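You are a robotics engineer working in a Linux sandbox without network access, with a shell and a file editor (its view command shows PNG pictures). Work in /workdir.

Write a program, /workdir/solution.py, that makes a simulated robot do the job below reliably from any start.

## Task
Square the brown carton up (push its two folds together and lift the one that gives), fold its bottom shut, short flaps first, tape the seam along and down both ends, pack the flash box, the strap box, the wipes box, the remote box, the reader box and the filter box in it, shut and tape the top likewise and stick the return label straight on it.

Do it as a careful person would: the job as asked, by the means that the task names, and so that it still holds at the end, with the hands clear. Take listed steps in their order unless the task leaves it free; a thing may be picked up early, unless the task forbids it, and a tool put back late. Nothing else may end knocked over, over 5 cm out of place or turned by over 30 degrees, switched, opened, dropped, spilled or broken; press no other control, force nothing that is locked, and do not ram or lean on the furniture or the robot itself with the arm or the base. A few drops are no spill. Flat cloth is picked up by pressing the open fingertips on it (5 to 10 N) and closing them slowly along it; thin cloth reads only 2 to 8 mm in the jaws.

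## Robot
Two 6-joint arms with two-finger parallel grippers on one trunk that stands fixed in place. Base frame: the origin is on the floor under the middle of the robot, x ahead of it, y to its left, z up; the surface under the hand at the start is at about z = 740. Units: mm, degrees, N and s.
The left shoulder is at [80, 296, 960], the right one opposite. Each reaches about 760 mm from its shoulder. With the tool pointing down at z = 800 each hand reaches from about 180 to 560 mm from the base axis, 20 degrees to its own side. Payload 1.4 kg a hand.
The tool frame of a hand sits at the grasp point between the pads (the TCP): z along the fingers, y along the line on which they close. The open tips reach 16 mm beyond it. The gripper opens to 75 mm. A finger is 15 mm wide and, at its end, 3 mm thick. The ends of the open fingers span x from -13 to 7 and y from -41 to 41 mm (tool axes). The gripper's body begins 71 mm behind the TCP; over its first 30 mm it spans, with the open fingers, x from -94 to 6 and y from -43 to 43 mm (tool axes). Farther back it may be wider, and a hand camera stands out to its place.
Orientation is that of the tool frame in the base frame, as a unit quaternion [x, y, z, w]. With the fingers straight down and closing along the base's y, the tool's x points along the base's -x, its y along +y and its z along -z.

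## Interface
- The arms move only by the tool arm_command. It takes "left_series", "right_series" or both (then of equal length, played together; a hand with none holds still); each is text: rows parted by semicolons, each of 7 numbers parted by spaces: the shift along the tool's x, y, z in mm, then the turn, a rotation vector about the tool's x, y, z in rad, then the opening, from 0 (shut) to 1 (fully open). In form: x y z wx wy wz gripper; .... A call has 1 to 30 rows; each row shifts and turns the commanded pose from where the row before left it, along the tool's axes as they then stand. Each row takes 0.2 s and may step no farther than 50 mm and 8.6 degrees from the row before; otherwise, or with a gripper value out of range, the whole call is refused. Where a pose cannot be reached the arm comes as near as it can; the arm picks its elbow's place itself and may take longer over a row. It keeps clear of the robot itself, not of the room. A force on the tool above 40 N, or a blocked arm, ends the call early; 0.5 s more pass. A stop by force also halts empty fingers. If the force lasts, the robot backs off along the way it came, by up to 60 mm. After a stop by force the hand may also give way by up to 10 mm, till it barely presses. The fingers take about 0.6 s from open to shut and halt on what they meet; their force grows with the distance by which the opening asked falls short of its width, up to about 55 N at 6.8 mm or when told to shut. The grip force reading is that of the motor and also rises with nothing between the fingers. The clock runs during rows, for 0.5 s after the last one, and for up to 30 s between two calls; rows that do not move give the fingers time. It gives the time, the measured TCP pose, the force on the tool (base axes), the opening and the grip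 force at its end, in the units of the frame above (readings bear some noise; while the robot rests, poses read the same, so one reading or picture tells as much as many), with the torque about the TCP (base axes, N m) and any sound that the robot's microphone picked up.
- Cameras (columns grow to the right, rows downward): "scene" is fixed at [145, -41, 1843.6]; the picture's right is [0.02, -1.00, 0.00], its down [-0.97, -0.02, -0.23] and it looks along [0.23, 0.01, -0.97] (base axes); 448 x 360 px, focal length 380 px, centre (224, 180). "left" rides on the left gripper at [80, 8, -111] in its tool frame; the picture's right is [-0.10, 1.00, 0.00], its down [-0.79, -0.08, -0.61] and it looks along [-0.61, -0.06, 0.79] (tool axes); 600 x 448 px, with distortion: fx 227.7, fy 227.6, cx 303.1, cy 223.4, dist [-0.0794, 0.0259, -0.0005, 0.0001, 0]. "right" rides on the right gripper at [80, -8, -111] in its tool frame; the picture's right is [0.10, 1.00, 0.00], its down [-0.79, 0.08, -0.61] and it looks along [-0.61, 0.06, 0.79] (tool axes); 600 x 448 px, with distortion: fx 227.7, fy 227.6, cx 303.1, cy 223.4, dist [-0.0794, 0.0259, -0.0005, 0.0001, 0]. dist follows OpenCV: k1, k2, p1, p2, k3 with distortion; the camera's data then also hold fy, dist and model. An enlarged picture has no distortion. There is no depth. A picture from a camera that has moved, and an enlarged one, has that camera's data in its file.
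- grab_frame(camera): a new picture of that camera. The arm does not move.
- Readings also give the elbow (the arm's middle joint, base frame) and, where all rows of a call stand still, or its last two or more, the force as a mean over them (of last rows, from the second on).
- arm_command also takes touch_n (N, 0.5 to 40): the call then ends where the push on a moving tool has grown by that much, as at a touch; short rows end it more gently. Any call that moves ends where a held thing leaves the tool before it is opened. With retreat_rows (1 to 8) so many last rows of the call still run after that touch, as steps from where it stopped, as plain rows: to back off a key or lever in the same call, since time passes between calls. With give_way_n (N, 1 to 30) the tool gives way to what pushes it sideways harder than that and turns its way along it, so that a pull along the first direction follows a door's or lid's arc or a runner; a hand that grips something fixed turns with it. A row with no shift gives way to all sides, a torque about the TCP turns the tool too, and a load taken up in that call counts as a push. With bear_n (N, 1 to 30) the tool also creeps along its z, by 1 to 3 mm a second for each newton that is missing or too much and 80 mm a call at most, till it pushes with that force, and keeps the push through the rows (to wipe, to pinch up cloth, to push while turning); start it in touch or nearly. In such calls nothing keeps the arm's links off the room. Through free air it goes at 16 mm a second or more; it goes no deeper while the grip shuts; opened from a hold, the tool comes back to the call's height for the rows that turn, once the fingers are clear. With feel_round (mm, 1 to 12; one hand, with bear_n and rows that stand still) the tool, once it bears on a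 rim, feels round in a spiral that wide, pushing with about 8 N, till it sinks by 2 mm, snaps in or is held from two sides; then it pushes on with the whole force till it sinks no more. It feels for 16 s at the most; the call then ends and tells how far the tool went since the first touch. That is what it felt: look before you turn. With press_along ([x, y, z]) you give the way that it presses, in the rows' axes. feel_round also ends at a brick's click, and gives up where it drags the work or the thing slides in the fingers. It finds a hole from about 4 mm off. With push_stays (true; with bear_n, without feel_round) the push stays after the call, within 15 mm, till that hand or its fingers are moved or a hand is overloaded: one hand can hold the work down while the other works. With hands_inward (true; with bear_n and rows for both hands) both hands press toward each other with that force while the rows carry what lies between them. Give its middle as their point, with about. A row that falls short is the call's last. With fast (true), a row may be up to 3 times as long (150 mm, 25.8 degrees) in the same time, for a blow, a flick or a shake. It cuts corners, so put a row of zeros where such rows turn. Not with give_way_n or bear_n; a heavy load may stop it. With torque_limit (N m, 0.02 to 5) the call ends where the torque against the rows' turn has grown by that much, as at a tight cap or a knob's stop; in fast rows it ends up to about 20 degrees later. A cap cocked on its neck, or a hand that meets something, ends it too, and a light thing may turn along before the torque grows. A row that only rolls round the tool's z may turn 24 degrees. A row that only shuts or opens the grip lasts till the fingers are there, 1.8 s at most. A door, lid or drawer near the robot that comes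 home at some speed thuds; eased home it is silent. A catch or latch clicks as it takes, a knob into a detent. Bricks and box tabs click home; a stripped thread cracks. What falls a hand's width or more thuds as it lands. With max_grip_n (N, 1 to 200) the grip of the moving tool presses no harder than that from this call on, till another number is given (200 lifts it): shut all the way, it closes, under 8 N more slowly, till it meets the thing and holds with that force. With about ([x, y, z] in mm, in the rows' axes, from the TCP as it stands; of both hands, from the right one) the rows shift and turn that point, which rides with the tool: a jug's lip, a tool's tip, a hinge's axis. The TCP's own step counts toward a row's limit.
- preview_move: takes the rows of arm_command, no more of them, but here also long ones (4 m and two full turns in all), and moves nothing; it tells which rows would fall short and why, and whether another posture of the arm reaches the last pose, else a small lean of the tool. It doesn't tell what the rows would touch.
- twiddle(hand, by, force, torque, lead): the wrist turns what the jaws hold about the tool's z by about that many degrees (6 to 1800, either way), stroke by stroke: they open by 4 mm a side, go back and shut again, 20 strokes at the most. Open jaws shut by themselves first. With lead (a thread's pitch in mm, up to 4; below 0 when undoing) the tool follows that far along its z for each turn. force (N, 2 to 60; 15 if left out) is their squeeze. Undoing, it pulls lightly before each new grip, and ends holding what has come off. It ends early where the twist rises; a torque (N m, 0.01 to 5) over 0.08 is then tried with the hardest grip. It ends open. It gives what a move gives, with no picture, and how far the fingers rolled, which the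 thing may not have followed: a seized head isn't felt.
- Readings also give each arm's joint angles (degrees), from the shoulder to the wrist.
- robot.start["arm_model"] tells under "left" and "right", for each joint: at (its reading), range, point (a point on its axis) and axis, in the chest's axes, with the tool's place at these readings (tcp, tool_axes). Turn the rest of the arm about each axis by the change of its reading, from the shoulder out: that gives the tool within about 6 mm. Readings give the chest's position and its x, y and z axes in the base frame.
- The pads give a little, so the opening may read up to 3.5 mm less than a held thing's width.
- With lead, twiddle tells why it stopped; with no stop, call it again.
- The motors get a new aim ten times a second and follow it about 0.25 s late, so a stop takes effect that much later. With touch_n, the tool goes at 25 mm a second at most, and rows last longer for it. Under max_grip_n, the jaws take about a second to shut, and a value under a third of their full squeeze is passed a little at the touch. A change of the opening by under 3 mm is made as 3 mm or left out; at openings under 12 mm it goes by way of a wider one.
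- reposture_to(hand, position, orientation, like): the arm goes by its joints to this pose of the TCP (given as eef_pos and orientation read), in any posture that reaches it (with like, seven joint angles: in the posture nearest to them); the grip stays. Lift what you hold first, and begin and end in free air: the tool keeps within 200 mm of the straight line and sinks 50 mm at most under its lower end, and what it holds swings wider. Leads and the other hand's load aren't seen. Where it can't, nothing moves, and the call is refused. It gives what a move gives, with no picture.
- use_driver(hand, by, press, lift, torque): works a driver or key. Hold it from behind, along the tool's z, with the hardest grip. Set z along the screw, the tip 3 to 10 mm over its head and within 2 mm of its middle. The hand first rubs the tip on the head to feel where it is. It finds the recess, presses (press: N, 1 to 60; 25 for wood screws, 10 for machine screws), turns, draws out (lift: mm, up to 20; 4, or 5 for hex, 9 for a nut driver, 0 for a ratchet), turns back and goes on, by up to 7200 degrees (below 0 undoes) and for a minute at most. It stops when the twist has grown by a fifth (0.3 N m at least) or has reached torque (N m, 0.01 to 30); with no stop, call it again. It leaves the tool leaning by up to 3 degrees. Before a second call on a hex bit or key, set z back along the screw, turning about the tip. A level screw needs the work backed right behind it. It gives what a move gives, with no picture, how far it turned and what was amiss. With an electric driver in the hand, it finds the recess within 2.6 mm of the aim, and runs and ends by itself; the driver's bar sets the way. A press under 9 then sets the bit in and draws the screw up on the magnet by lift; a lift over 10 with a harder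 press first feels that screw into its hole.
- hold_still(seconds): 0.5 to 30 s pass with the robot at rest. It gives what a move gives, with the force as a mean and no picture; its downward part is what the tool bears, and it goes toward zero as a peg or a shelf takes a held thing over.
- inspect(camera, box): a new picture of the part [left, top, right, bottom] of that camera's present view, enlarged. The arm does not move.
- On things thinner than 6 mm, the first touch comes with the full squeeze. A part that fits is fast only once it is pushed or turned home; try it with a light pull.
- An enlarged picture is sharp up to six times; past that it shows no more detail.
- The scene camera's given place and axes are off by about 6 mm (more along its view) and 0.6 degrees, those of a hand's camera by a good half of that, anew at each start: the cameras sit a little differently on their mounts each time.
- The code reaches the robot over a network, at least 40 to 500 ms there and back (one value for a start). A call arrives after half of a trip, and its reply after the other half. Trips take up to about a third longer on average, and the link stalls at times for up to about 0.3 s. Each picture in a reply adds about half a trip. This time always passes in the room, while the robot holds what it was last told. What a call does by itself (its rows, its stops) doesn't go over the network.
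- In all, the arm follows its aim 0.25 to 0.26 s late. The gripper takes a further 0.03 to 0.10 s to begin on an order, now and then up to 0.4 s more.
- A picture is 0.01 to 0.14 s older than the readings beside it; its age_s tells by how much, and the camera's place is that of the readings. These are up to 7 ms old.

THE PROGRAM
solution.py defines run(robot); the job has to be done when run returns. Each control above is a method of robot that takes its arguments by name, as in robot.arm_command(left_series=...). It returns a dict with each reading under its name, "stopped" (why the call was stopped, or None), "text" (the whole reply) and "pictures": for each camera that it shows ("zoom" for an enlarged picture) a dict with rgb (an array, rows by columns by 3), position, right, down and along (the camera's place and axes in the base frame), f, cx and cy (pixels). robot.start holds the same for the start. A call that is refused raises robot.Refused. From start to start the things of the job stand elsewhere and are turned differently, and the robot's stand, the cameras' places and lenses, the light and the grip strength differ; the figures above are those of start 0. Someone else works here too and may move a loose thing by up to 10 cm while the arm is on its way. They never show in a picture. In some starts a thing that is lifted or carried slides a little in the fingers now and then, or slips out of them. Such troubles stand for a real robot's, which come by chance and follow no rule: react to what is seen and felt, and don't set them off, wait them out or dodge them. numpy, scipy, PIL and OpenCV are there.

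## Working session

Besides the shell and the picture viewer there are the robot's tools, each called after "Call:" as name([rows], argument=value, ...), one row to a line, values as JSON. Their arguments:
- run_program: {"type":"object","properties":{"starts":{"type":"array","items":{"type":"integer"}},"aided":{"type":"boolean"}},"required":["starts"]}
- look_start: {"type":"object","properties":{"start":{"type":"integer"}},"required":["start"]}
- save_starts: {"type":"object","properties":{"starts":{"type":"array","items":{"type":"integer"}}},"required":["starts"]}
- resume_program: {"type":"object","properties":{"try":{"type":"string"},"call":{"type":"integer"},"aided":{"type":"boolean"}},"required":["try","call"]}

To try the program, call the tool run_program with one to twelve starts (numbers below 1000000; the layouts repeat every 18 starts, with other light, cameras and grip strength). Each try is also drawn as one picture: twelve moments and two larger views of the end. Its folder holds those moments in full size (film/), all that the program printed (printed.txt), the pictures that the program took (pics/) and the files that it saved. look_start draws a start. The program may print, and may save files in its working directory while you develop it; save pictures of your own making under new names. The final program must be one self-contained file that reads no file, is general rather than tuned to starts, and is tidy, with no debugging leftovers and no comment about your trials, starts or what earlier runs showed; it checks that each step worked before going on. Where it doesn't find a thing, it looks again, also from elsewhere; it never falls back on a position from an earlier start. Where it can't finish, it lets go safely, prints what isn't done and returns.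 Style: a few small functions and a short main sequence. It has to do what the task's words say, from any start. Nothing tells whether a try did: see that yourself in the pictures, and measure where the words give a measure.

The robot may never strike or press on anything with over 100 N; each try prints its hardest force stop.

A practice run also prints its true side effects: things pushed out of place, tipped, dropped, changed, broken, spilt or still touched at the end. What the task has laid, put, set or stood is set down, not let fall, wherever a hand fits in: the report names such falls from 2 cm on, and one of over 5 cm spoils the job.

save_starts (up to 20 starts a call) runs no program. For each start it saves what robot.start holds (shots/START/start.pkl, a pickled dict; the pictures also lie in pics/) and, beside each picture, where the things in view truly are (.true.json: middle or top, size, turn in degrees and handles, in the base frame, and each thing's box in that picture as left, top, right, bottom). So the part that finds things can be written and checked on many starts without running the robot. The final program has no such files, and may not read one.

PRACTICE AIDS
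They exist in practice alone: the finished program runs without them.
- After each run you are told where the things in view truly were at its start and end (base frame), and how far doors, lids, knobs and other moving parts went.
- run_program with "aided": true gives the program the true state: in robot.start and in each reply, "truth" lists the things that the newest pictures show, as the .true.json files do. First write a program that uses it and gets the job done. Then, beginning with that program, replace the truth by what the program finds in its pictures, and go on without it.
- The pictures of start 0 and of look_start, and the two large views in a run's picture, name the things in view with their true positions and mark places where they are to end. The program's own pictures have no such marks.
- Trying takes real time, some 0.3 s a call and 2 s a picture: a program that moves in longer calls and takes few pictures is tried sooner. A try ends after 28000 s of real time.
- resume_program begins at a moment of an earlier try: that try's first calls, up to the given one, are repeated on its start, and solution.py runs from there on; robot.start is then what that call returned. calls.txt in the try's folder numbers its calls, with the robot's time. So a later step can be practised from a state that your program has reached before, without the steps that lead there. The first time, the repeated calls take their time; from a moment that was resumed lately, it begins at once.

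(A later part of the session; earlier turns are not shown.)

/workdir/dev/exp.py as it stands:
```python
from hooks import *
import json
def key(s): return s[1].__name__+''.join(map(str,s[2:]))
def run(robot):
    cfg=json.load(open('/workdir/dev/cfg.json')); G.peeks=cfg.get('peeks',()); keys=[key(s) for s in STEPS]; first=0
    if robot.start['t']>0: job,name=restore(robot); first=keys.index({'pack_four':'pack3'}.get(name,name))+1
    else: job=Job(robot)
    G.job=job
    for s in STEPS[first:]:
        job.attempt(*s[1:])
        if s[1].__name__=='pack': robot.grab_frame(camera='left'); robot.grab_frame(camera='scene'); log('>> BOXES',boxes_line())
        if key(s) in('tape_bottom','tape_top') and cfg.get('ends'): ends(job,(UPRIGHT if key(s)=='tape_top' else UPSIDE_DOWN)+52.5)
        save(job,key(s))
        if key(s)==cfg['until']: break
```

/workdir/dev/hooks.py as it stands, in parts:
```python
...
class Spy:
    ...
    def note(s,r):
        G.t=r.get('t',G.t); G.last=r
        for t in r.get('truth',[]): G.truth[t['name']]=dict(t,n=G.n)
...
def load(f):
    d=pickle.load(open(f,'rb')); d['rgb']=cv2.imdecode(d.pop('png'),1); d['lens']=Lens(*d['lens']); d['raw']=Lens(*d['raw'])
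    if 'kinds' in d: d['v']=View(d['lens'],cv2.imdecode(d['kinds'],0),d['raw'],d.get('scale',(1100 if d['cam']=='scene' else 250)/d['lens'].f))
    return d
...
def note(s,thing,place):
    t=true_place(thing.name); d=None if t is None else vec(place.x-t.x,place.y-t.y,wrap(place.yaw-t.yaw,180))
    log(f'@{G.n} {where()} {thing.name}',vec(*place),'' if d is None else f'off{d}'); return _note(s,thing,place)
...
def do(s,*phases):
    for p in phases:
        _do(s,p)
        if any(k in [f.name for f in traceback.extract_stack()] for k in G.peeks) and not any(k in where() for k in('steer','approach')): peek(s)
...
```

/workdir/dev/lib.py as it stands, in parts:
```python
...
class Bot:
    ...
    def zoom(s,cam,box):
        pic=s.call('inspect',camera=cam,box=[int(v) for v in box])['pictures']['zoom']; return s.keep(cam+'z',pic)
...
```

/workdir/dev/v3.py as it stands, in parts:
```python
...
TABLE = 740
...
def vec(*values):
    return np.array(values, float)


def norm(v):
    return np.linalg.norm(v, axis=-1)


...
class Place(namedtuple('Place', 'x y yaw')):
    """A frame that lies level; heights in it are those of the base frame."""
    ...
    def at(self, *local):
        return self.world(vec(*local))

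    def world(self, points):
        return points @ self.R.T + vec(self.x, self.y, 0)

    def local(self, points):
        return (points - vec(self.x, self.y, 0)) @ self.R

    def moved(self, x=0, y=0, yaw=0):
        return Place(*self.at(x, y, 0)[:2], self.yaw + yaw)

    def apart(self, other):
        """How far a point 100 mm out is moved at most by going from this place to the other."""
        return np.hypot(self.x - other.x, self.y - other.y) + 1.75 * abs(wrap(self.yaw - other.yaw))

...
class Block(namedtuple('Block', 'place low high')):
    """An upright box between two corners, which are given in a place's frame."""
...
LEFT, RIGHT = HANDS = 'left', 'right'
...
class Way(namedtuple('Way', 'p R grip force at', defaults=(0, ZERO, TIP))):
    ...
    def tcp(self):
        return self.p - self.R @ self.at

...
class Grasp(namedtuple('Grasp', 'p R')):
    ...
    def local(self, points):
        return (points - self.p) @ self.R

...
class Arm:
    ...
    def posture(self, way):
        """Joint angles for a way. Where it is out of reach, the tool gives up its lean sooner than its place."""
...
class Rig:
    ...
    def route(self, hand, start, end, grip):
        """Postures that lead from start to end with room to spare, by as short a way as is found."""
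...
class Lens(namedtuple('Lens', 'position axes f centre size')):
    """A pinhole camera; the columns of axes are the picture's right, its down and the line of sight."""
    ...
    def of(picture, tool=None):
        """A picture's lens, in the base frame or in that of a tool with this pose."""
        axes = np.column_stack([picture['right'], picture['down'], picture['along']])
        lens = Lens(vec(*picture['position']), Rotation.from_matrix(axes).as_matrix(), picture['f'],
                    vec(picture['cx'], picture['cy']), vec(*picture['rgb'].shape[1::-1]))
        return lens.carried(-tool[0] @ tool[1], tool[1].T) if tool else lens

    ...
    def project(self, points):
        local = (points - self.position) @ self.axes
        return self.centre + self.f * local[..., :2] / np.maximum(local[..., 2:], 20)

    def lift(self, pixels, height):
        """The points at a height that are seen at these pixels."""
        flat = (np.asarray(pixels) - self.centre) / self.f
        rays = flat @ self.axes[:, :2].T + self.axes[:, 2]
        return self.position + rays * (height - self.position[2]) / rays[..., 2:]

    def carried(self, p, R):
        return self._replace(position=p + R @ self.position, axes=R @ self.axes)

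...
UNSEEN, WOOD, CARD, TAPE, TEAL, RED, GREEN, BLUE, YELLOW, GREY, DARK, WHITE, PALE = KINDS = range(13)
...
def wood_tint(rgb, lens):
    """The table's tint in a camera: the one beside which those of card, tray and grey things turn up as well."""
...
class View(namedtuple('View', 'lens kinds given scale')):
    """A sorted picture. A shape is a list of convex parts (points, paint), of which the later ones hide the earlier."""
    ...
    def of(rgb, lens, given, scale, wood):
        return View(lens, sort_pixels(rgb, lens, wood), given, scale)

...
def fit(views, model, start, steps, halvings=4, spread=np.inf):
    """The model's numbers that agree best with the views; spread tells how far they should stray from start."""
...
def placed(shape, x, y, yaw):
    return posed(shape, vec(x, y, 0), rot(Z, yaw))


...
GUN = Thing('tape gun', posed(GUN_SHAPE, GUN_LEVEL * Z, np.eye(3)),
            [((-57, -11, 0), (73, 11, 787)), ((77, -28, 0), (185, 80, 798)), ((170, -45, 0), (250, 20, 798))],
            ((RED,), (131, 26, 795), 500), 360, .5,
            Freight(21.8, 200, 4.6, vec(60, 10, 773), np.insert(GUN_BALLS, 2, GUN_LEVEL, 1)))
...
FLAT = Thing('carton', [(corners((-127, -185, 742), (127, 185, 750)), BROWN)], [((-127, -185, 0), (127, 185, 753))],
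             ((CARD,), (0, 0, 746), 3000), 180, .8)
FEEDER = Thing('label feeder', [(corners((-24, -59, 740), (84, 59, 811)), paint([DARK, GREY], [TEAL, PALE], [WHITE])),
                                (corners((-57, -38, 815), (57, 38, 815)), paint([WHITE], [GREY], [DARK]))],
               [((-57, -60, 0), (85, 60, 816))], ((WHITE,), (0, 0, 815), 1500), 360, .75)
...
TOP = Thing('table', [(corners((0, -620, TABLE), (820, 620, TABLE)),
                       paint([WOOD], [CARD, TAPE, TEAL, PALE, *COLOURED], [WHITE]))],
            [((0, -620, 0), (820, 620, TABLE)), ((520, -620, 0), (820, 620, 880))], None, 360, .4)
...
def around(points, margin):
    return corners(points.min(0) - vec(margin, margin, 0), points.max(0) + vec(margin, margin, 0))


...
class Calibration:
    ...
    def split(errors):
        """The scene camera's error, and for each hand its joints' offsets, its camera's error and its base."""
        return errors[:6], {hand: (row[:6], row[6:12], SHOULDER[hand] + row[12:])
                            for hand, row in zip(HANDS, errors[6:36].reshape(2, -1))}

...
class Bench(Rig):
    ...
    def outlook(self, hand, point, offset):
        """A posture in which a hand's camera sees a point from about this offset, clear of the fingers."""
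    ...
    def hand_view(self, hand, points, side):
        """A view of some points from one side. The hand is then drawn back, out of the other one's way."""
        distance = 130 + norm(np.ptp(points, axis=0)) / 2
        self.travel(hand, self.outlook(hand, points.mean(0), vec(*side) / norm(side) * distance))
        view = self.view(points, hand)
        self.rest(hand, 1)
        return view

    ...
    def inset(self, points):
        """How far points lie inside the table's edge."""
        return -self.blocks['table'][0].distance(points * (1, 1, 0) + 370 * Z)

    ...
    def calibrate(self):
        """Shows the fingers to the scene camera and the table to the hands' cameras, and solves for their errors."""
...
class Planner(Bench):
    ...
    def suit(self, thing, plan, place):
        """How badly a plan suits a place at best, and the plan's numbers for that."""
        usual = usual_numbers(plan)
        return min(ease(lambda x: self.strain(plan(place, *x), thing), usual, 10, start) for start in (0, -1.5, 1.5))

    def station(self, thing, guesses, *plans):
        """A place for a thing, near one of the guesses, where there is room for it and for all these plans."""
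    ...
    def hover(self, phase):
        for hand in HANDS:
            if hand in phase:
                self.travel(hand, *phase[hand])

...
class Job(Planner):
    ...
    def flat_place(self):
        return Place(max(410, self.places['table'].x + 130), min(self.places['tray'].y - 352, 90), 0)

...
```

View /workdir/pics/m.png

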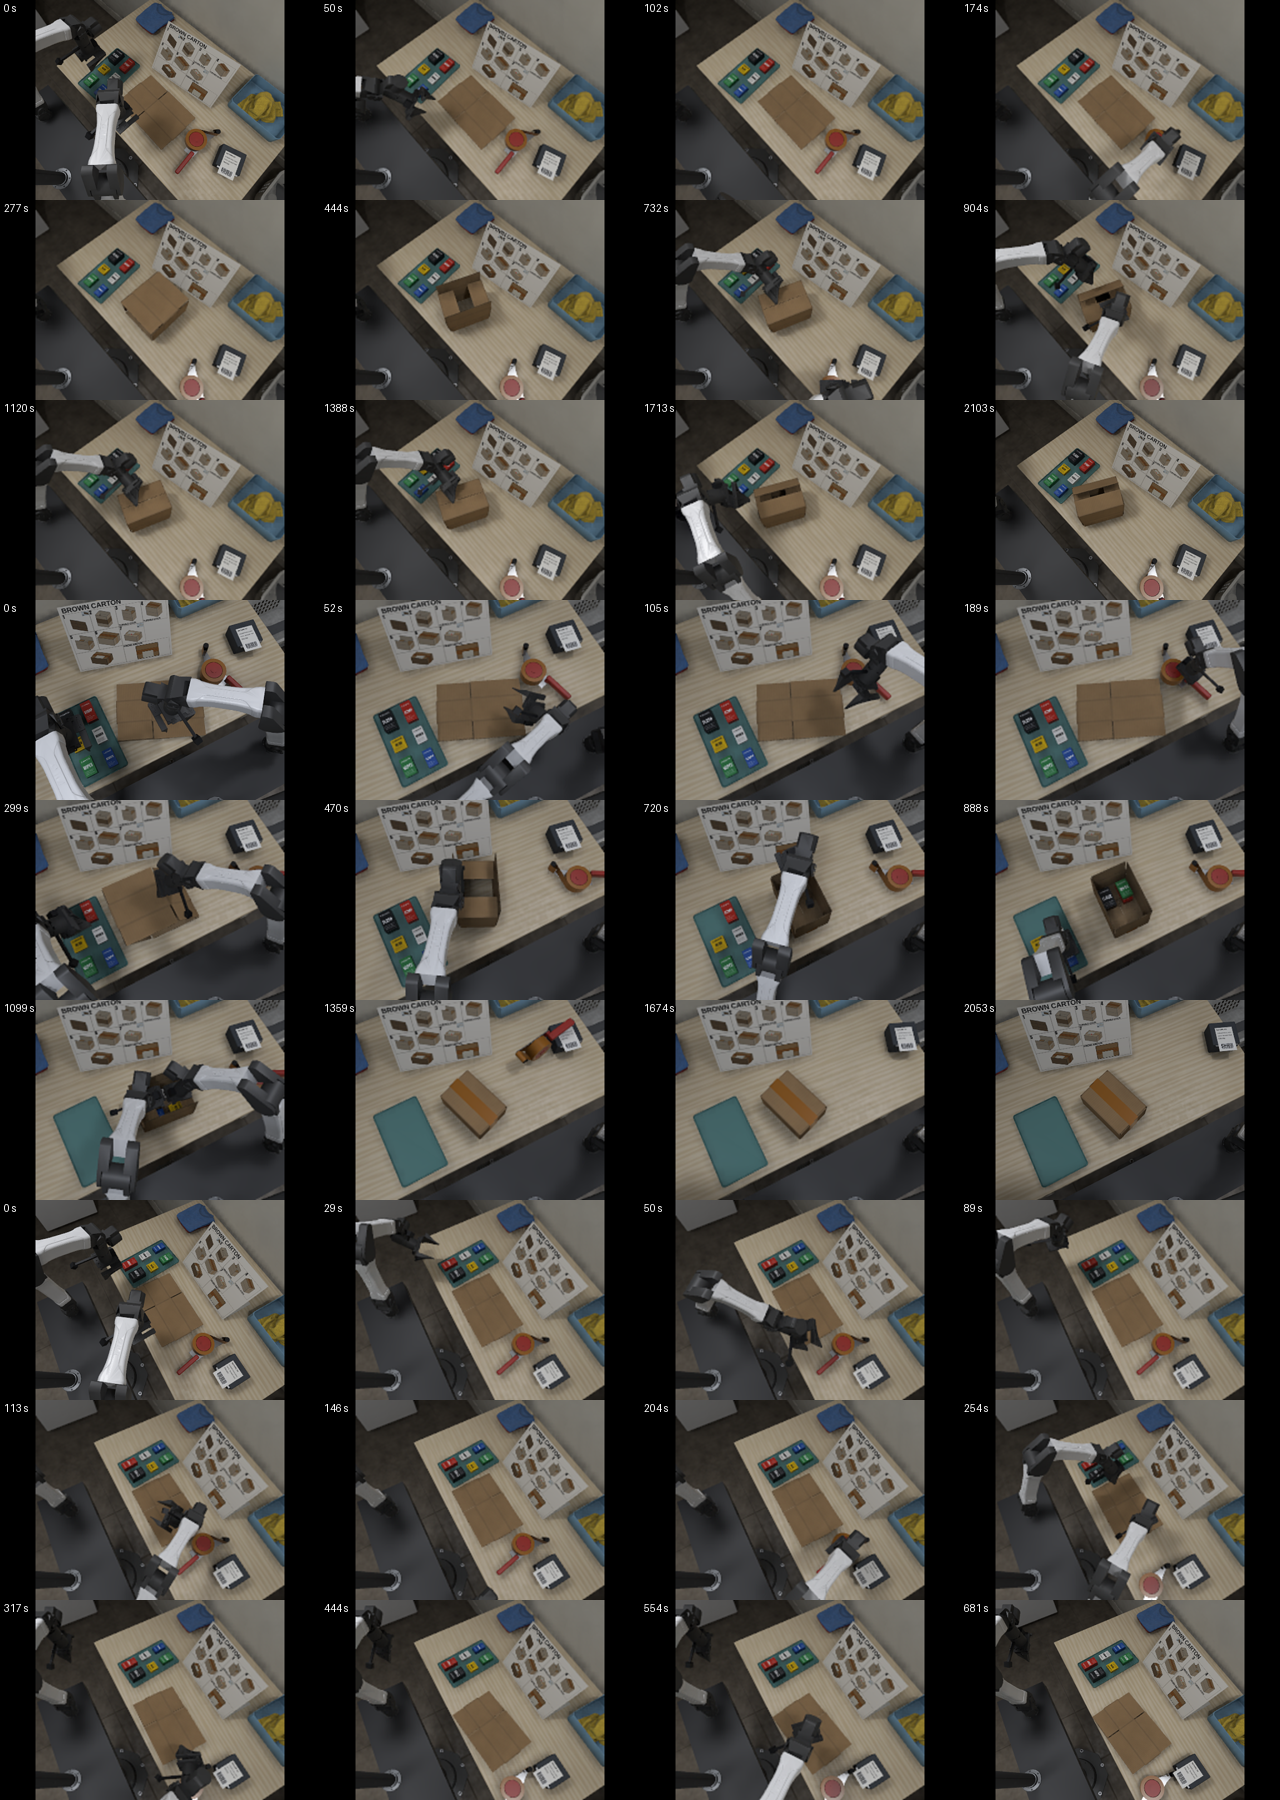

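```bash
cd /workdir && python3 - <<'E'
import cv2,glob,numpy as np
def pics(s,t0,t1,n):
    calls=[l.split() for l in open(f'runs/148_start{s}/calls.txt')]
    ins=[(int(c[0]),float(c[1])) for c in calls if len(c)>3 and c[3]=='inspect']
    fs=sorted(glob.glob(f'runs/148_start{s}/pics/*zoom.png'),key=lambda f:int(f.split('/')[-1].split('_')[0]))
    print(s,len(ins),len(fs))
    sel=[(f,c) for f,c in zip(fs,ins) if t0<=c[1]<=t1]
    print(len(sel))
    return sel[:n] if n>0 else sel[n:]
def sheet(sel,out):
    h=180;w=240;C=6
    m=np.zeros((h*((len(sel)+C-1)//C),w*C,3),'uint8')
    for k,(f,c) in enumerate(sel):
        i=cv2.resize(cv2.imread(f),(w,h),interpolation=cv2.INTER_AREA); cv2.putText(i,f'{c[0]} {c[1]:.0f}',(2,14),0,.5,(0,255,255))
        m[k//C*h:k//C*h+h,k%C*w:k%C*w+w]=i
    cv2.imwrite(out,m)
sheet(pics(416,1180,1365,-42),'pics/m1.png')
sheet(pics(417,289,300,6)+pics(417,396,407,6)+pics(417,516,527,6)+pics(412,520,640,18),'pics/m2.png')
E
grep -n "def squaring" -A32 src/7_plans.py; grep -n "def dragging" -A14 src/7_plans.py
```

```text
416 372 372
25
417 148 148
6
417 148 148
6
417 148 148
6
412 392 392
22
15:def squaring(place, shear, left, right):
16-    """The left hand stops one fold, and the right one pushes the other against it, lifts it and folds it over."""
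17-    def stop(y, z, push=0, down=0):
18-        return Way(flat.at(-10, 185 + y, TABLE + z), lean(44, left, flat.yaw), 0, flat.R @ (0, -push, -down))
19-
20-    def poke(y, z, push=0, down=0, steeper=0, grip=35):
21-        return Way(flat.at(-10, y - 185, TABLE + z), lean(steeper - 46, right, flat.yaw), grip,
22-                   flat.R @ (0, push, -down), vec(6, -grip / 2, 16.5))
23-
24-    def fold(angle, push, down=0, slide=0):
25-        return poke(151 - slide - 150 * cos(angle), 3.5 + 150 * sin(angle), push, down, max(angle - 80, 0) / 2.5)
26-
27-    wide = 62 if shear > 40 else 35
28-    inward, height = 150 - 150 * cos(shear), max(150 * sin(shear) - wide / 2 + 9.5, 8.3)
29-    flat, clear = place.moved(0, -inward / 2), inward - (wide + 10 if shear else 15)
30-    arc = [at for at in ((2.5, 5, 0), (5, 9, 0), (8, 17, 0), (12, 17, 0), (18, 15, 0), (30, 9, 0), (45, 6, 0),
31-                         (60, 4, 1), (75, 3.5, 3), (90, 3, 7), (99, 1.5, 12)) if at[0] > shear]
32-    return (dict(left=[stop(8, 90)], right=[poke(clear, height + 80)]),
33-            dict(step=10, left=[stop(7, 12), stop(7, 0), stop(7, 0, 0, 4)],
34-                 right=[poke(clear, 12), poke(clear, 0), poke(clear, 0, 0, 3)]),
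35-            dict(right=[poke(y, height, grip=wide) for y in (clear, inward - 7, inward - 2, inward + 4)]),
36-            dict(step=6, left=[stop(1, 0, push, 4) for _, push, _ in arc], right=[fold(*at) for at in arc]),
37-            dict(step=8,
38-                 left=[stop(14, 8), stop(18, 30), stop(8, 30, 3), stop(8 - SLIDE, 30, 6), stop(8 - SLIDE, 30, 3)],
39-                 right=[*2 * [fold(99, 1.5, 12)], fold(99, 2, 6), fold(99, 2, 6, SLIDE), fold(100, 1.5, 12, SLIDE)]),
40-            dict(left=[stop(30 - SLIDE, 45), stop(175 - SLIDE, 190)]),
41-            dict(step=8, right=[fold(angle, 0, down, SLIDE) for angle, down in ((110, 11), (122, 8), (136, 6))]),
42-            dict(step=8, right=[fold(120, 0, 3, SLIDE), fold(105, 0, 1, SLIDE), fold(97, 0, 0, SLIDE).but(12 * Z),
43-                                fold(90, 0, 0, SLIDE).but(55 * Z)]))
44-
45-
46-def dragging(place, end, ahead):
47-    """Both hands press on the flat carton and drag it to end."""
46:def dragging(place, end, ahead):
47-    """Both hands press on the flat carton and drag it to end."""
48-    def press(step, *stops):
49-        def way(side, at, z, push=0, pull=0):
50-            line = end.at(0, side * 120, 0) - place.at(0, side * 120, 0)
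51-            return Way(at.at(0, side * 120, TABLE + z), lean(side * 15, ahead, at.yaw / 2), 0,
52-                       pull * line / max(norm(line), 20) - push * Z)
53-
54-        return both(step, lambda side: [way(side, *stop) for stop in stops])
55-
56-    return (press(15, (place, 90)), press(12, (place, 25)), press(6, (place, 7), (place, 7, 7)),
57-            press(8, *((place.toward(end, u), 7, 7, 2) for u in (.1, .4, .7, 1)), (end, 7), (end, 20)),
58-            press(15, (end, 90)))
59-
60-
```

View /workdir/pics/m1.png

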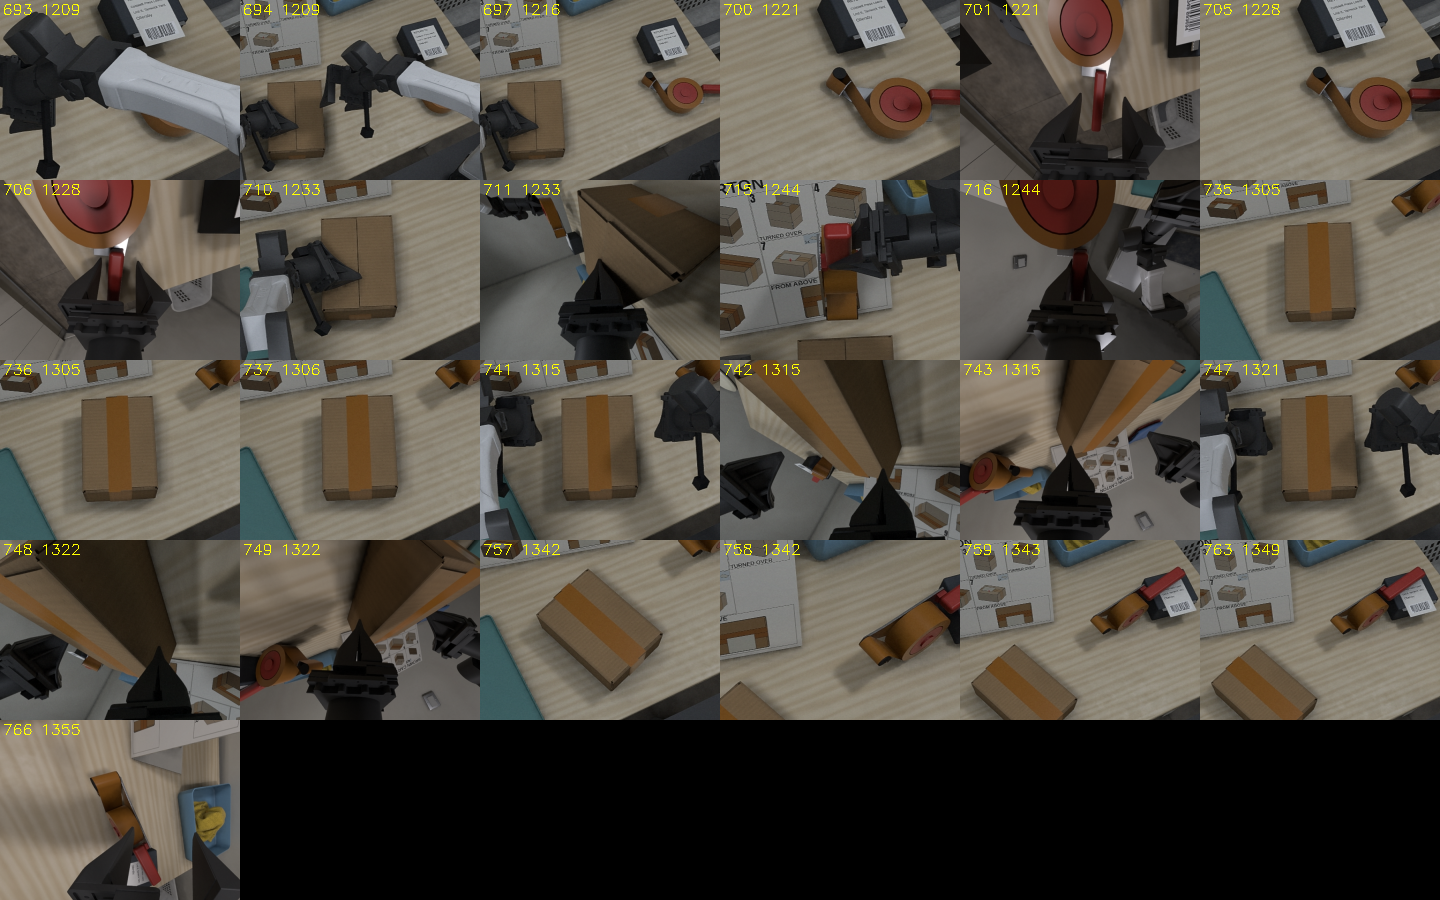

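View /workdir/pics/m2.png

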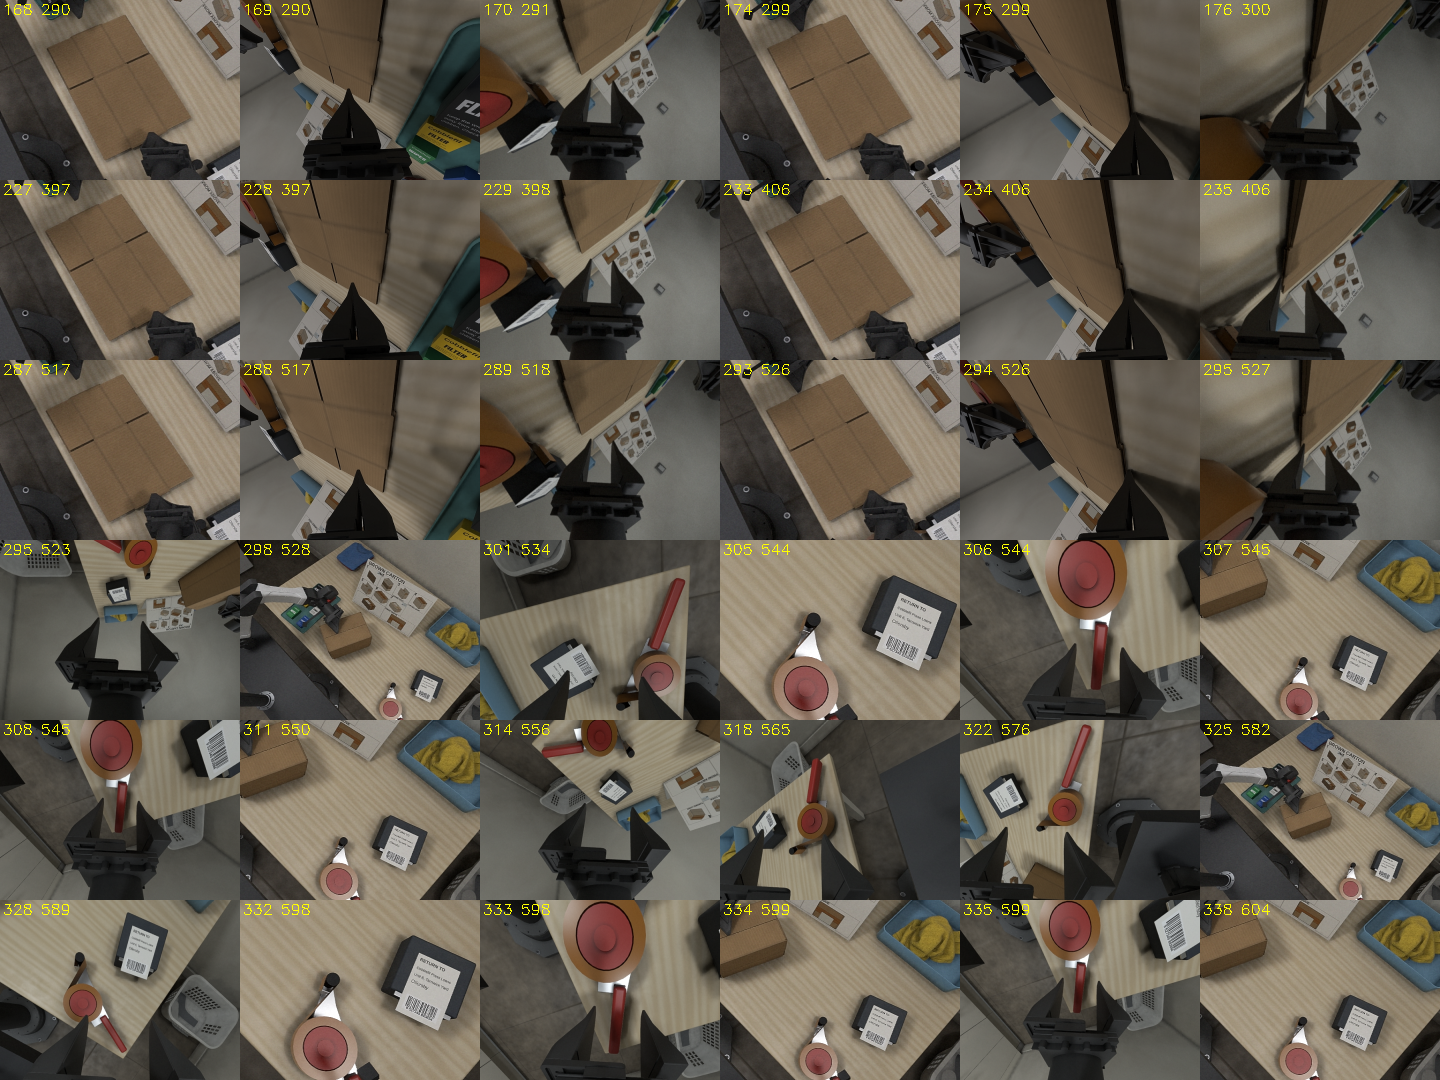

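```bash
cd /workdir && tools/ed <<'E'
sub(("""            off = max(norm(self.arms[hand].aim.tcp - hover[hand][0].tcp) for hand in hands)
            if place.apart(before) < 25 and off < 30:
                self.do(hover)
""","""            if place.apart(before) < 25:
                if any(norm(self.arms[hand].aim.tcp - hover[hand][0].tcp) > 30 for hand in hands):
                    self.hover(hover)
                self.do(hover)
"""))
E
cd dev; grep -h "lay.*tape gun\|turn_gun/lay\|@.*square.*carton\|lay_out" ../runs/*_start{3,21,39,57,111,129}/log.txt 2>/dev/null | grep "^@" | tail -12 | cut -c1-140; ls -d ../runs/*_start{3,21,39,57,111,129} | tail -5
cat > t417.py <<'E'
from hooks import *
import hooks
hooks.log=lambda *a:None
job=pickle.load(open('/workdir/runs/142_start134/s_prepare.pk','rb'))['job']
print('table134',job.places['table'],job.blocks['table'][0], job.places['carton'],job.places['label feeder'])
for f in sorted(glob.glob('/workdir/runs/*_start*/s_turn_gun.pk')):
    s=int(f.split('_start')[1].split('/')[0])
    if s%18==3:
        try: j=pickle.load(open(f,'rb'))['job']; print(f,vec(*j.places['table']),vec(*j.places['tray']),'gun',vec(*j.places[GUN.name]),'feed',vec(*j.places[FEEDER.name])); job=j
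        except Exception as e: pass
print(job.blocks['table'][0],GUN.solids, job.flat_place())
mid=Place(377,-311,31).moved(-94,-17); print('gun417',vec(*mid))
for g in job.places[GUN.name],mid:
    job.note(GUN,g)
    for p in Place(449,81,8).moved(0,-75),job.flat_place():
        print(vec(*g),vec(*p),job.suit(FLAT,job.opening,p))
    e=job.station(FLAT,[job.flat_place()],job.opening); print('station',vec(*e),job.suit(FLAT,job.opening,e))
E
PYTHONPATH=.:$PYTHONPATH timeout 100 python3 t417.py
```

```text
@145 square/form/find carton [496.6 127. 0.2] off[-3.4 -3. 0.2]
@146 lay_out/approach/find carton [496.6 127. 0.2] off[-3.4 -3. 0.2]
@152 lay_out/approach/find carton [494.6 127.5 0.2] off[-5.4 -2.5 0.2]
@161 square/lay_out carton [493.6 45.1 18.7] off[-6.4 -84.9 18.7]
@165 square/lay_out/find carton [501.6 57.1 14.7] off[-2.8 -2.5 -0.3]
@166 square/approach/find carton [500.6 57.1 14.7] off[-3.8 -2.5 -0.3]
@172 square/approach/find carton [500.6 57.1 15.2] off[-3.8 -2.5 0.2]
@195 square carton [501.2 85.4 15.2] 
@200 square/expect/find carton [501.8 49.2 17.8] in[462. 37. 818.] -73.0
@332 seal/lay_gun/lay tape gun [337.6 -439.7 61.2] off[-7.4 3.3 0.2]
@688 seal/lay_gun/lay tape gun [340.1 -447.2 61.2] off[-5.9 3.8 0.2]
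@735 return_gun/lay tape gun [430.1 -192.2 10.2] off[-2.9 0.8 -0.8]
../runs/127_start21
../runs/128_start57
../runs/134_start111
../runs/138_start39
../runs/141_start129
table134 Place(x=np.float64(244.0), y=np.float64(28.0), yaw=0) Block(place=Place(x=np.float64(244.0), y=np.float64(28.0), yaw=0), low=(0, np.float64(-617.4893465551445), 0), high=(820, 620, 740)) Place(x=np.float64(381.7365444677925), y=np.float64(31.489559886696753), yaw=np.float64(-7.5)) Place(x=np.float64(468.5666992537881), y=np.float64(-458.94393831380734), yaw=np.float64(-0.5))
/workdir/runs/127_start21/s_turn_gun.pk [303.5 133.5   0.2] [542.3 441.3   5.5] gun [ 341.8 -430.4   61.1] feed [ 575.3 -309.3    0.5]
/workdir/runs/128_start57/s_turn_gun.pk [304.   90.   -0.5] [546.8 435.3   5. ] gun [ 325.8 -419.9   56.2] feed [ 571.7 -314.9   -0.2]
/workdir/runs/138_start39/s_turn_gun.pk [310.5 114.5   0. ] [550.6 434.6   5.8] gun [ 350.  -441.8   62.4] feed [ 580.1 -318.1   -0.5]
/workdir/runs/141_start129/s_turn_gun.pk [304. 128.   0.] [544.3 435.3   5.2] gun [ 337.6 -436.7   61.7] feed [ 569.6 -314.3   -0.2]
Block(place=Place(x=np.float64(304.0), y=np.float64(128.0), yaw=0), low=(0, np.float64(-617.0854966112508), 0), high=(820, 620, 740)) [((-57, -11, 0), (73, 11, 787)), ((77, -28, 0), (185, 80, 798)), ((170, -45, 0), (250, 20, 798))] Place(x=np.float64(434.0), y=np.float64(83.34608283477007), yaw=0)
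gun417 [ 305.2 -374.    31. ]
Traceback (most recent call last):
  File "/workdir/dev/sol.py", line 1543, in <genexpr>
    return min(ease(lambda x: self.strain(plan(place, *x), thing), usual, 10, start) for start in (0, -1.5, 1.5))
               ~~~~^^^^^^^^^^^^^^^^^^^^^^^^^^^^^^^^^^^^^^^^^^^^^^^^^^^^^^^^^^^^^^^^^
  File "/workdir/dev/sol.py", line 1504, in ease
    found = least_squares(lambda u: np.r_[lacks(usual + u * spreads), u], np.full(len(usual), start), max_nfev=40,
                          ftol=.001)
    return func(*args, **kwargs)
    vector_fun = VectorFunction(
        fun_wrapped,
    ...<6 lines>...
        workers=workers
    )
    self._update_fun()
    ~~~~~~~~~~~~~~~~^^
    self.f = self.fun_wrapped(xp_copy(self.x))
             ~~~~~~~~~~~~~~~~^^^^^^^^^^^^^^^^^
    return np.atleast_1d(self.fun(x))
                         ~~~~~~~~^^^
    return self.f(x, *self.args, **self.kwargs)
           ~~~~~~^^^^^^^^^^^^^^^^^^^^^^^^^^^^^^
  File "/workdir/dev/sol.py", line 1504, in <lambda>
    found = least_squares(lambda u: np.r_[lacks(usual + u * spreads), u], np.full(len(usual), start), max_nfev=40,
                                          ~~~~~^^^^^^^^^^^^^^^^^^^^^
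  File "/workdir/dev/sol.py", line 1543, in <lambda>
    return min(ease(lambda x: self.strain(plan(place, *x), thing), usual, 10, start) for start in (0, -1.5, 1.5))
                                          ~~~~^^^^^^^^^^^
  File "/workdir/dev/sol.py", line 1764, in opening
    return squaring(place, self.shear(), left, right)
                           ~~~~~~~~~~^^
  File "/workdir/dev/sol.py", line 1761, in shear
    return next(shear for shear in SHEARS if lying(shear) is self.forms['carton'])
StopIteration

The above exception was the direct cause of the following exception:

Traceback (most recent call last):
  File "/workdir/dev/t417.py", line 16, in <module>
    print(vec(*g),vec(*p),job.suit(FLAT,job.opening,p))
                          ~~~~~~~~^^^^^^^^^^^^^^^^^^^^
  File "/workdir/dev/sol.py", line 1543, in suit
    return min(ease(lambda x: self.strain(plan(place, *x), thing), usual, 10, start) for start in (0, -1.5, 1.5))
RuntimeError: generator raised StopIteration
```

```bash
cd /workdir/dev && sed -i "s/^mid=Place/job.note(FLAT,job.places['carton']); mid=Place/" t417.py && cat >> t417.py <<'E'
st=pickle.load(open('/workdir/runs/141_start129/s_prepare.pk','rb'))['job']
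import cv2, json
fs=sorted(glob.glob('/workdir/runs/148_start417/pics/*zoom.png'))
print(fs[0]); d=json.load(open(fs[0][:-3]+'json')); d['rgb']=cv2.imread(fs[0])[...,::-1].copy()
lens=Lens.of(d); v=View.of(d['rgb'],lens,lens,1100/lens.f,wood_tint(d['rgb'],lens))
edges = fit([v], lambda x, y: placed(TOP.shape, x, y, 0), (250, 30), (32, 32), spread=30); print('edges',edges)
st.note(TOP,Place(*edges,0))
wood = v.lens.lift(np.argwhere(v.kinds.T == WOOD), TABLE)
wood = st.places['table'].local(wood[(st.inset(wood) > 0) & (wood[:, 0] < edges[0] + 250)]); print('end',np.percentile(wood[:,1],.3)+edges[1], TOP.solids)
E
PYTHONPATH=.:$PYTHONPATH timeout 200 python3 t417.py 2>&1 | tail -12; cp ../runs/148_start417/pics/$(ls ../runs/148_start417/pics | grep zoom.png | head -1) ../pics/m.png
```

```text
/workdir/runs/141_start129/s_turn_gun.pk [304. 128.   0.] [544.3 435.3   5.2] gun [ 337.6 -436.7   61.7] feed [ 569.6 -314.3   -0.2]
Block(place=Place(x=np.float64(304.0), y=np.float64(128.0), yaw=0), low=(0, np.float64(-617.0854966112508), 0), high=(820, 620, 740)) [((-57, -11, 0), (73, 11, 787)), ((77, -28, 0), (185, 80, 798)), ((170, -45, 0), (250, 20, 798))] Place(x=np.float64(434.0), y=np.float64(83.34608283477007), yaw=0)
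gun417 [ 305.2 -374.    31. ]
[ 337.6 -436.7   61.7] [459.4   6.7   8. ] (np.float64(567.9395366542043), [np.float64(10.0), np.float64(11.666368427206594)])
[ 337.6 -436.7   61.7] [434.   83.3   0. ] (np.float64(749.9131399185324), [np.float64(15.019759164434285), np.float64(52.56059121153263)])
station [493.6  45.1  18.7] (np.float64(0.37834041028442894), [np.float64(10.0), np.float64(17.566883696784913)])
[ 305.2 -374.    31. ] [459.4   6.7   8. ] (np.float64(464.7485222834824), [np.float64(24.882260535717137), np.float64(36.258617073130324)])
[ 305.2 -374.    31. ] [434.   83.3   0. ] (np.float64(749.2217922412882), [np.float64(15.019762815265103), np.float64(29.420722236809112)])
station [475.3  58.  -15.5] (np.float64(19.246745046121546), [np.float64(31.640056111602544), np.float64(49.322930640344126)])
/workdir/runs/148_start417/pics/008_zoom.png
edges [312. 122.]
end -413.9022021953592 [((0, -620, 0), (820, 620, 740)), ((520, -620, 0), (820, 620, 880))]
```

View /workdir/pics/m.png

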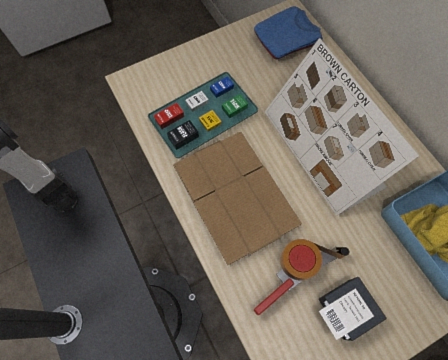

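```bash
cd /workdir && tools/ed <<'E'
sub(("""        wood = view.lens.lift(np.argwhere(view.kinds.T == WOOD), TABLE)
        wood = table.local(wood[(self.inset(wood) > 0) & (wood[:, 0] < table.x + 250)])
        self.blocks['table'][0] = Block(table, (0, np.percentile(wood[:, 1], .3), 0), (820, 620, TABLE))
""","""        self.bound_table(view)
"""),
("""    def survey(self):
""","""    def bound_table(self, *views):
        \"\"\"Takes the table to reach as far to the right as these views show its wood.\"\"\"
        table, ends = self.places['table'], []
        for view in views:
            x, y, _ = table.local(view.lens.lift(np.argwhere(view.kinds.T == WOOD), TABLE)).T
            ends.append(np.percentile([0, *y[(x > 0) & (x < 250) & (abs(y) < 620)]], .3))
        self.blocks['table'][0] = Block(table, (0, min(ends), 0), (820, 620, TABLE))

    def survey(self):
"""),
("""        self.calibrate()
        self.survey()
""","""        self.calibrate()
        view, _ = self.survey()
        corner = self.places['table'].at(120, -560, TABLE)[None]
        if self.blocks['table'][0].low[1] > -590:
            self.bound_table(view, self.hand_view(RIGHT, around(corner, 170), (-.3, .2, 1)))
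"""))
E
diff dev/v3.py dev/sol.py; awk 'length>120' dev/sol.py; cd dev; cat > t418.py <<'E'
from hooks import *
import hooks, json
hooks.log=lambda *a:None
st=pickle.load(open('/workdir/runs/141_start129/s_prepare.pk','rb'))['job']
def V(f,wood=None):
    d=json.load(open(f[:-3]+'json')); d['rgb']=cv2.imread(f)[...,::-1].copy(); lens=Lens.of(d)
    return View.of(d['rgb'],lens,lens,(1100 if lens.position[2]>1400 else 250)/lens.f,wood_tint(d['rgb'],lens))
for s,calls in (412,(301,314,318,322,328)),(417,(194,196,200,203,256,260,263)),(404,()),(413,()),(416,()):
    ins=[int(l.split()[0]) for l in open(f'/workdir/runs/148_start{s}/calls.txt') if l.strip().endswith('inspect')]
    fs=dict(zip(ins,sorted(glob.glob(f'/workdir/runs/148_start{s}/pics/*zoom.png'),key=lambda f:int(f.split('/')[-1].split('_')[0]))))
    v=V(fs[ins[0]]); edges=fit([v], lambda x, y: placed(TOP.shape, x, y, 0), (250, 30), (32, 32), spread=30)
    st.note(TOP,Place(*edges,0)); st.bound_table(v); out=[round(st.blocks['table'][0].low[1])]
    for c in calls:
        if c in fs: st.bound_table(V(fs[c])); out.append((c,round(st.blocks['table'][0].low[1])))
    print(s,edges,out)
# is there a good outlook on the corner, in all layouts?
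seen=set()
for f in sorted(glob.glob('/workdir/runs/14[0-2]_start*/s_prepare.pk')):
    s=int(f.split('_start')[1].split('/')[0])%18
    if s in seen: continue
    seen.add(s); j=pickle.load(open(f,'rb'))['job']; t=j.places['table']; pts=around(t.at(120,-560,TABLE)[None],170)
    side=vec(-.3,.2,1); w=j.outlook(RIGHT,pts.mean(0),side/norm(side)*(130+norm(np.ptp(pts,axis=0))/2))
    lens=j.right.mounted.carried(w.tcp,w.R); px=lens.project(t.world(vec((40,-620,TABLE),(120,-620,TABLE),(240,-620,TABLE))))
    r=j.route(RIGHT,j.right.posture(j.right.aim),j.right.posture(w),75)
    print(s,round(j.blocks['table'][0].low[1]),w.tcp.round(),px.round().tolist())
E
PYTHONPATH=.:$PYTHONPATH timeout 200 python3 t418.py 2>&1 | tail -26
```

```text
1081a1082,1089
>     def bound_table(self, *views):
>         """Takes the table to reach as far to the right as these views show its wood."""
>         table, ends = self.places['table'], []
>         for view in views:
>             x, y, _ = table.local(view.lens.lift(np.argwhere(view.kinds.T == WOOD), TABLE)).T
>             ends.append(np.percentile([0, *y[(x > 0) & (x < 250) & (abs(y) < 620)]], .3))
>         self.blocks['table'][0] = Block(table, (0, min(ends), 0), (820, 620, TABLE))
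> 
1087,1089c1095
<         wood = view.lens.lift(np.argwhere(view.kinds.T == WOOD), TABLE)
<         wood = table.local(wood[(self.inset(wood) > 0) & (wood[:, 0] < table.x + 250)])
<         self.blocks['table'][0] = Block(table, (0, np.percentile(wood[:, 1], .3), 0), (820, 620, TABLE))
---
>         self.bound_table(view)
1594,1595c1600,1602
<             off = max(norm(self.arms[hand].aim.tcp - hover[hand][0].tcp) for hand in hands)
<             if place.apart(before) < 25 and off < 30:
---
>             if place.apart(before) < 25:
>                 if any(norm(self.arms[hand].aim.tcp - hover[hand][0].tcp) > 30 for hand in hands):
>                     self.hover(hover)
1713c1720,1723
<         self.survey()
---
>         view, _ = self.survey()
>         corner = self.places['table'].at(120, -560, TABLE)[None]
>         if self.blocks['table'][0].low[1] > -590:
>             self.bound_table(view, self.hand_view(RIGHT, around(corner, 170), (-.3, .2, 1)))
412 [254.  -6.] [-608, (301, -620), (314, -619), (318, -619), (322, -619), (328, -618)]
417 [312. 122.] [-536, (196, -403), (200, -607), (203, -407), (256, -597), (260, -600), (263, -468)]
404 [262.  28.] [-618]
413 [196.  76.] [-617]
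416 [210. -10.] [-612]
10 -617 [ 313. -326.  960.] [[280.0, 4.0], [228.0, 50.0], [168.0, 103.0]]
11 -617 [ 343. -333.  962.] [[344.0, 35.0], [283.0, 45.0], [204.0, 57.0]]
15 -618 [ 249. -455.  999.] [[297.0, 20.0], [293.0, 90.0], [288.0, 162.0]]
16 -590 [ 251. -603.  990.] [[299.0, 140.0], [344.0, 112.0], [414.0, 67.0]]
17 -618 [ 259. -426.  981.] [[279.0, 79.0], [271.0, 135.0], [262.0, 194.0]]
0 -618 [ 262. -646. 1001.] [[237.0, 118.0], [289.0, 108.0], [360.0, 95.0]]
1 -618 [ 243. -528.  981.] [[194.0, 75.0], [246.0, 122.0], [297.0, 168.0]]
2 -614 [ 336. -547. 1036.] [[291.0, -25.0], [307.0, 54.0], [321.0, 132.0]]
3 -617 [ 305. -360.  941.] [[345.0, 105.0], [295.0, 74.0], [222.0, 29.0]]
4 -608 [ 427. -551.  968.] [[314.0, -63.0], [288.0, 34.0], [264.0, 120.0]]
12 -616 [ 378. -588.  994.] [[277.0, 20.0], [302.0, 91.0], [327.0, 163.0]]
5 -617 [ 261. -553. 1056.] [[200.0, 39.0], [255.0, 72.0], [315.0, 108.0]]
6 -614 [ 281. -644.  996.] [[279.0, 100.0], [333.0, 102.0], [407.0, 105.0]]
7 -616 [ 377. -399.  990.] [[291.0, -71.0], [272.0, 27.0], [256.0, 114.0]]
8 -617 [ 304. -531.  969.] [[235.0, 181.0], [282.0, 158.0], [345.0, 127.0]]
9 -617 [ 417. -460.  980.] [[344.0, -76.0], [273.0, -34.0], [194.0, 14.0]]
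13 -617 [ 320. -471.  974.] [[195.0, -32.0], [193.0, 62.0], [190.0, 153.0]]
14 -617 [ 383. -470.  945.] [[241.0, 21.0], [221.0, 90.0], [201.0, 160.0]]
```

```bash
cd /workdir && cp dev/sol.py dev/v4.py && cp dev/sol.py solution.py && python3 -c "
import runpy; m=runpy.run_path('solution.py'); print(len(m['STEPS']), callable(m['run']))"; grep -n "open(\|pickle\|hooks\|print(" solution.py
```

```text
21 True
2065:            print(f'Stopped, as {error}. Not done:', ', '.join(name for name, *_ in STEPS[number:]))
```

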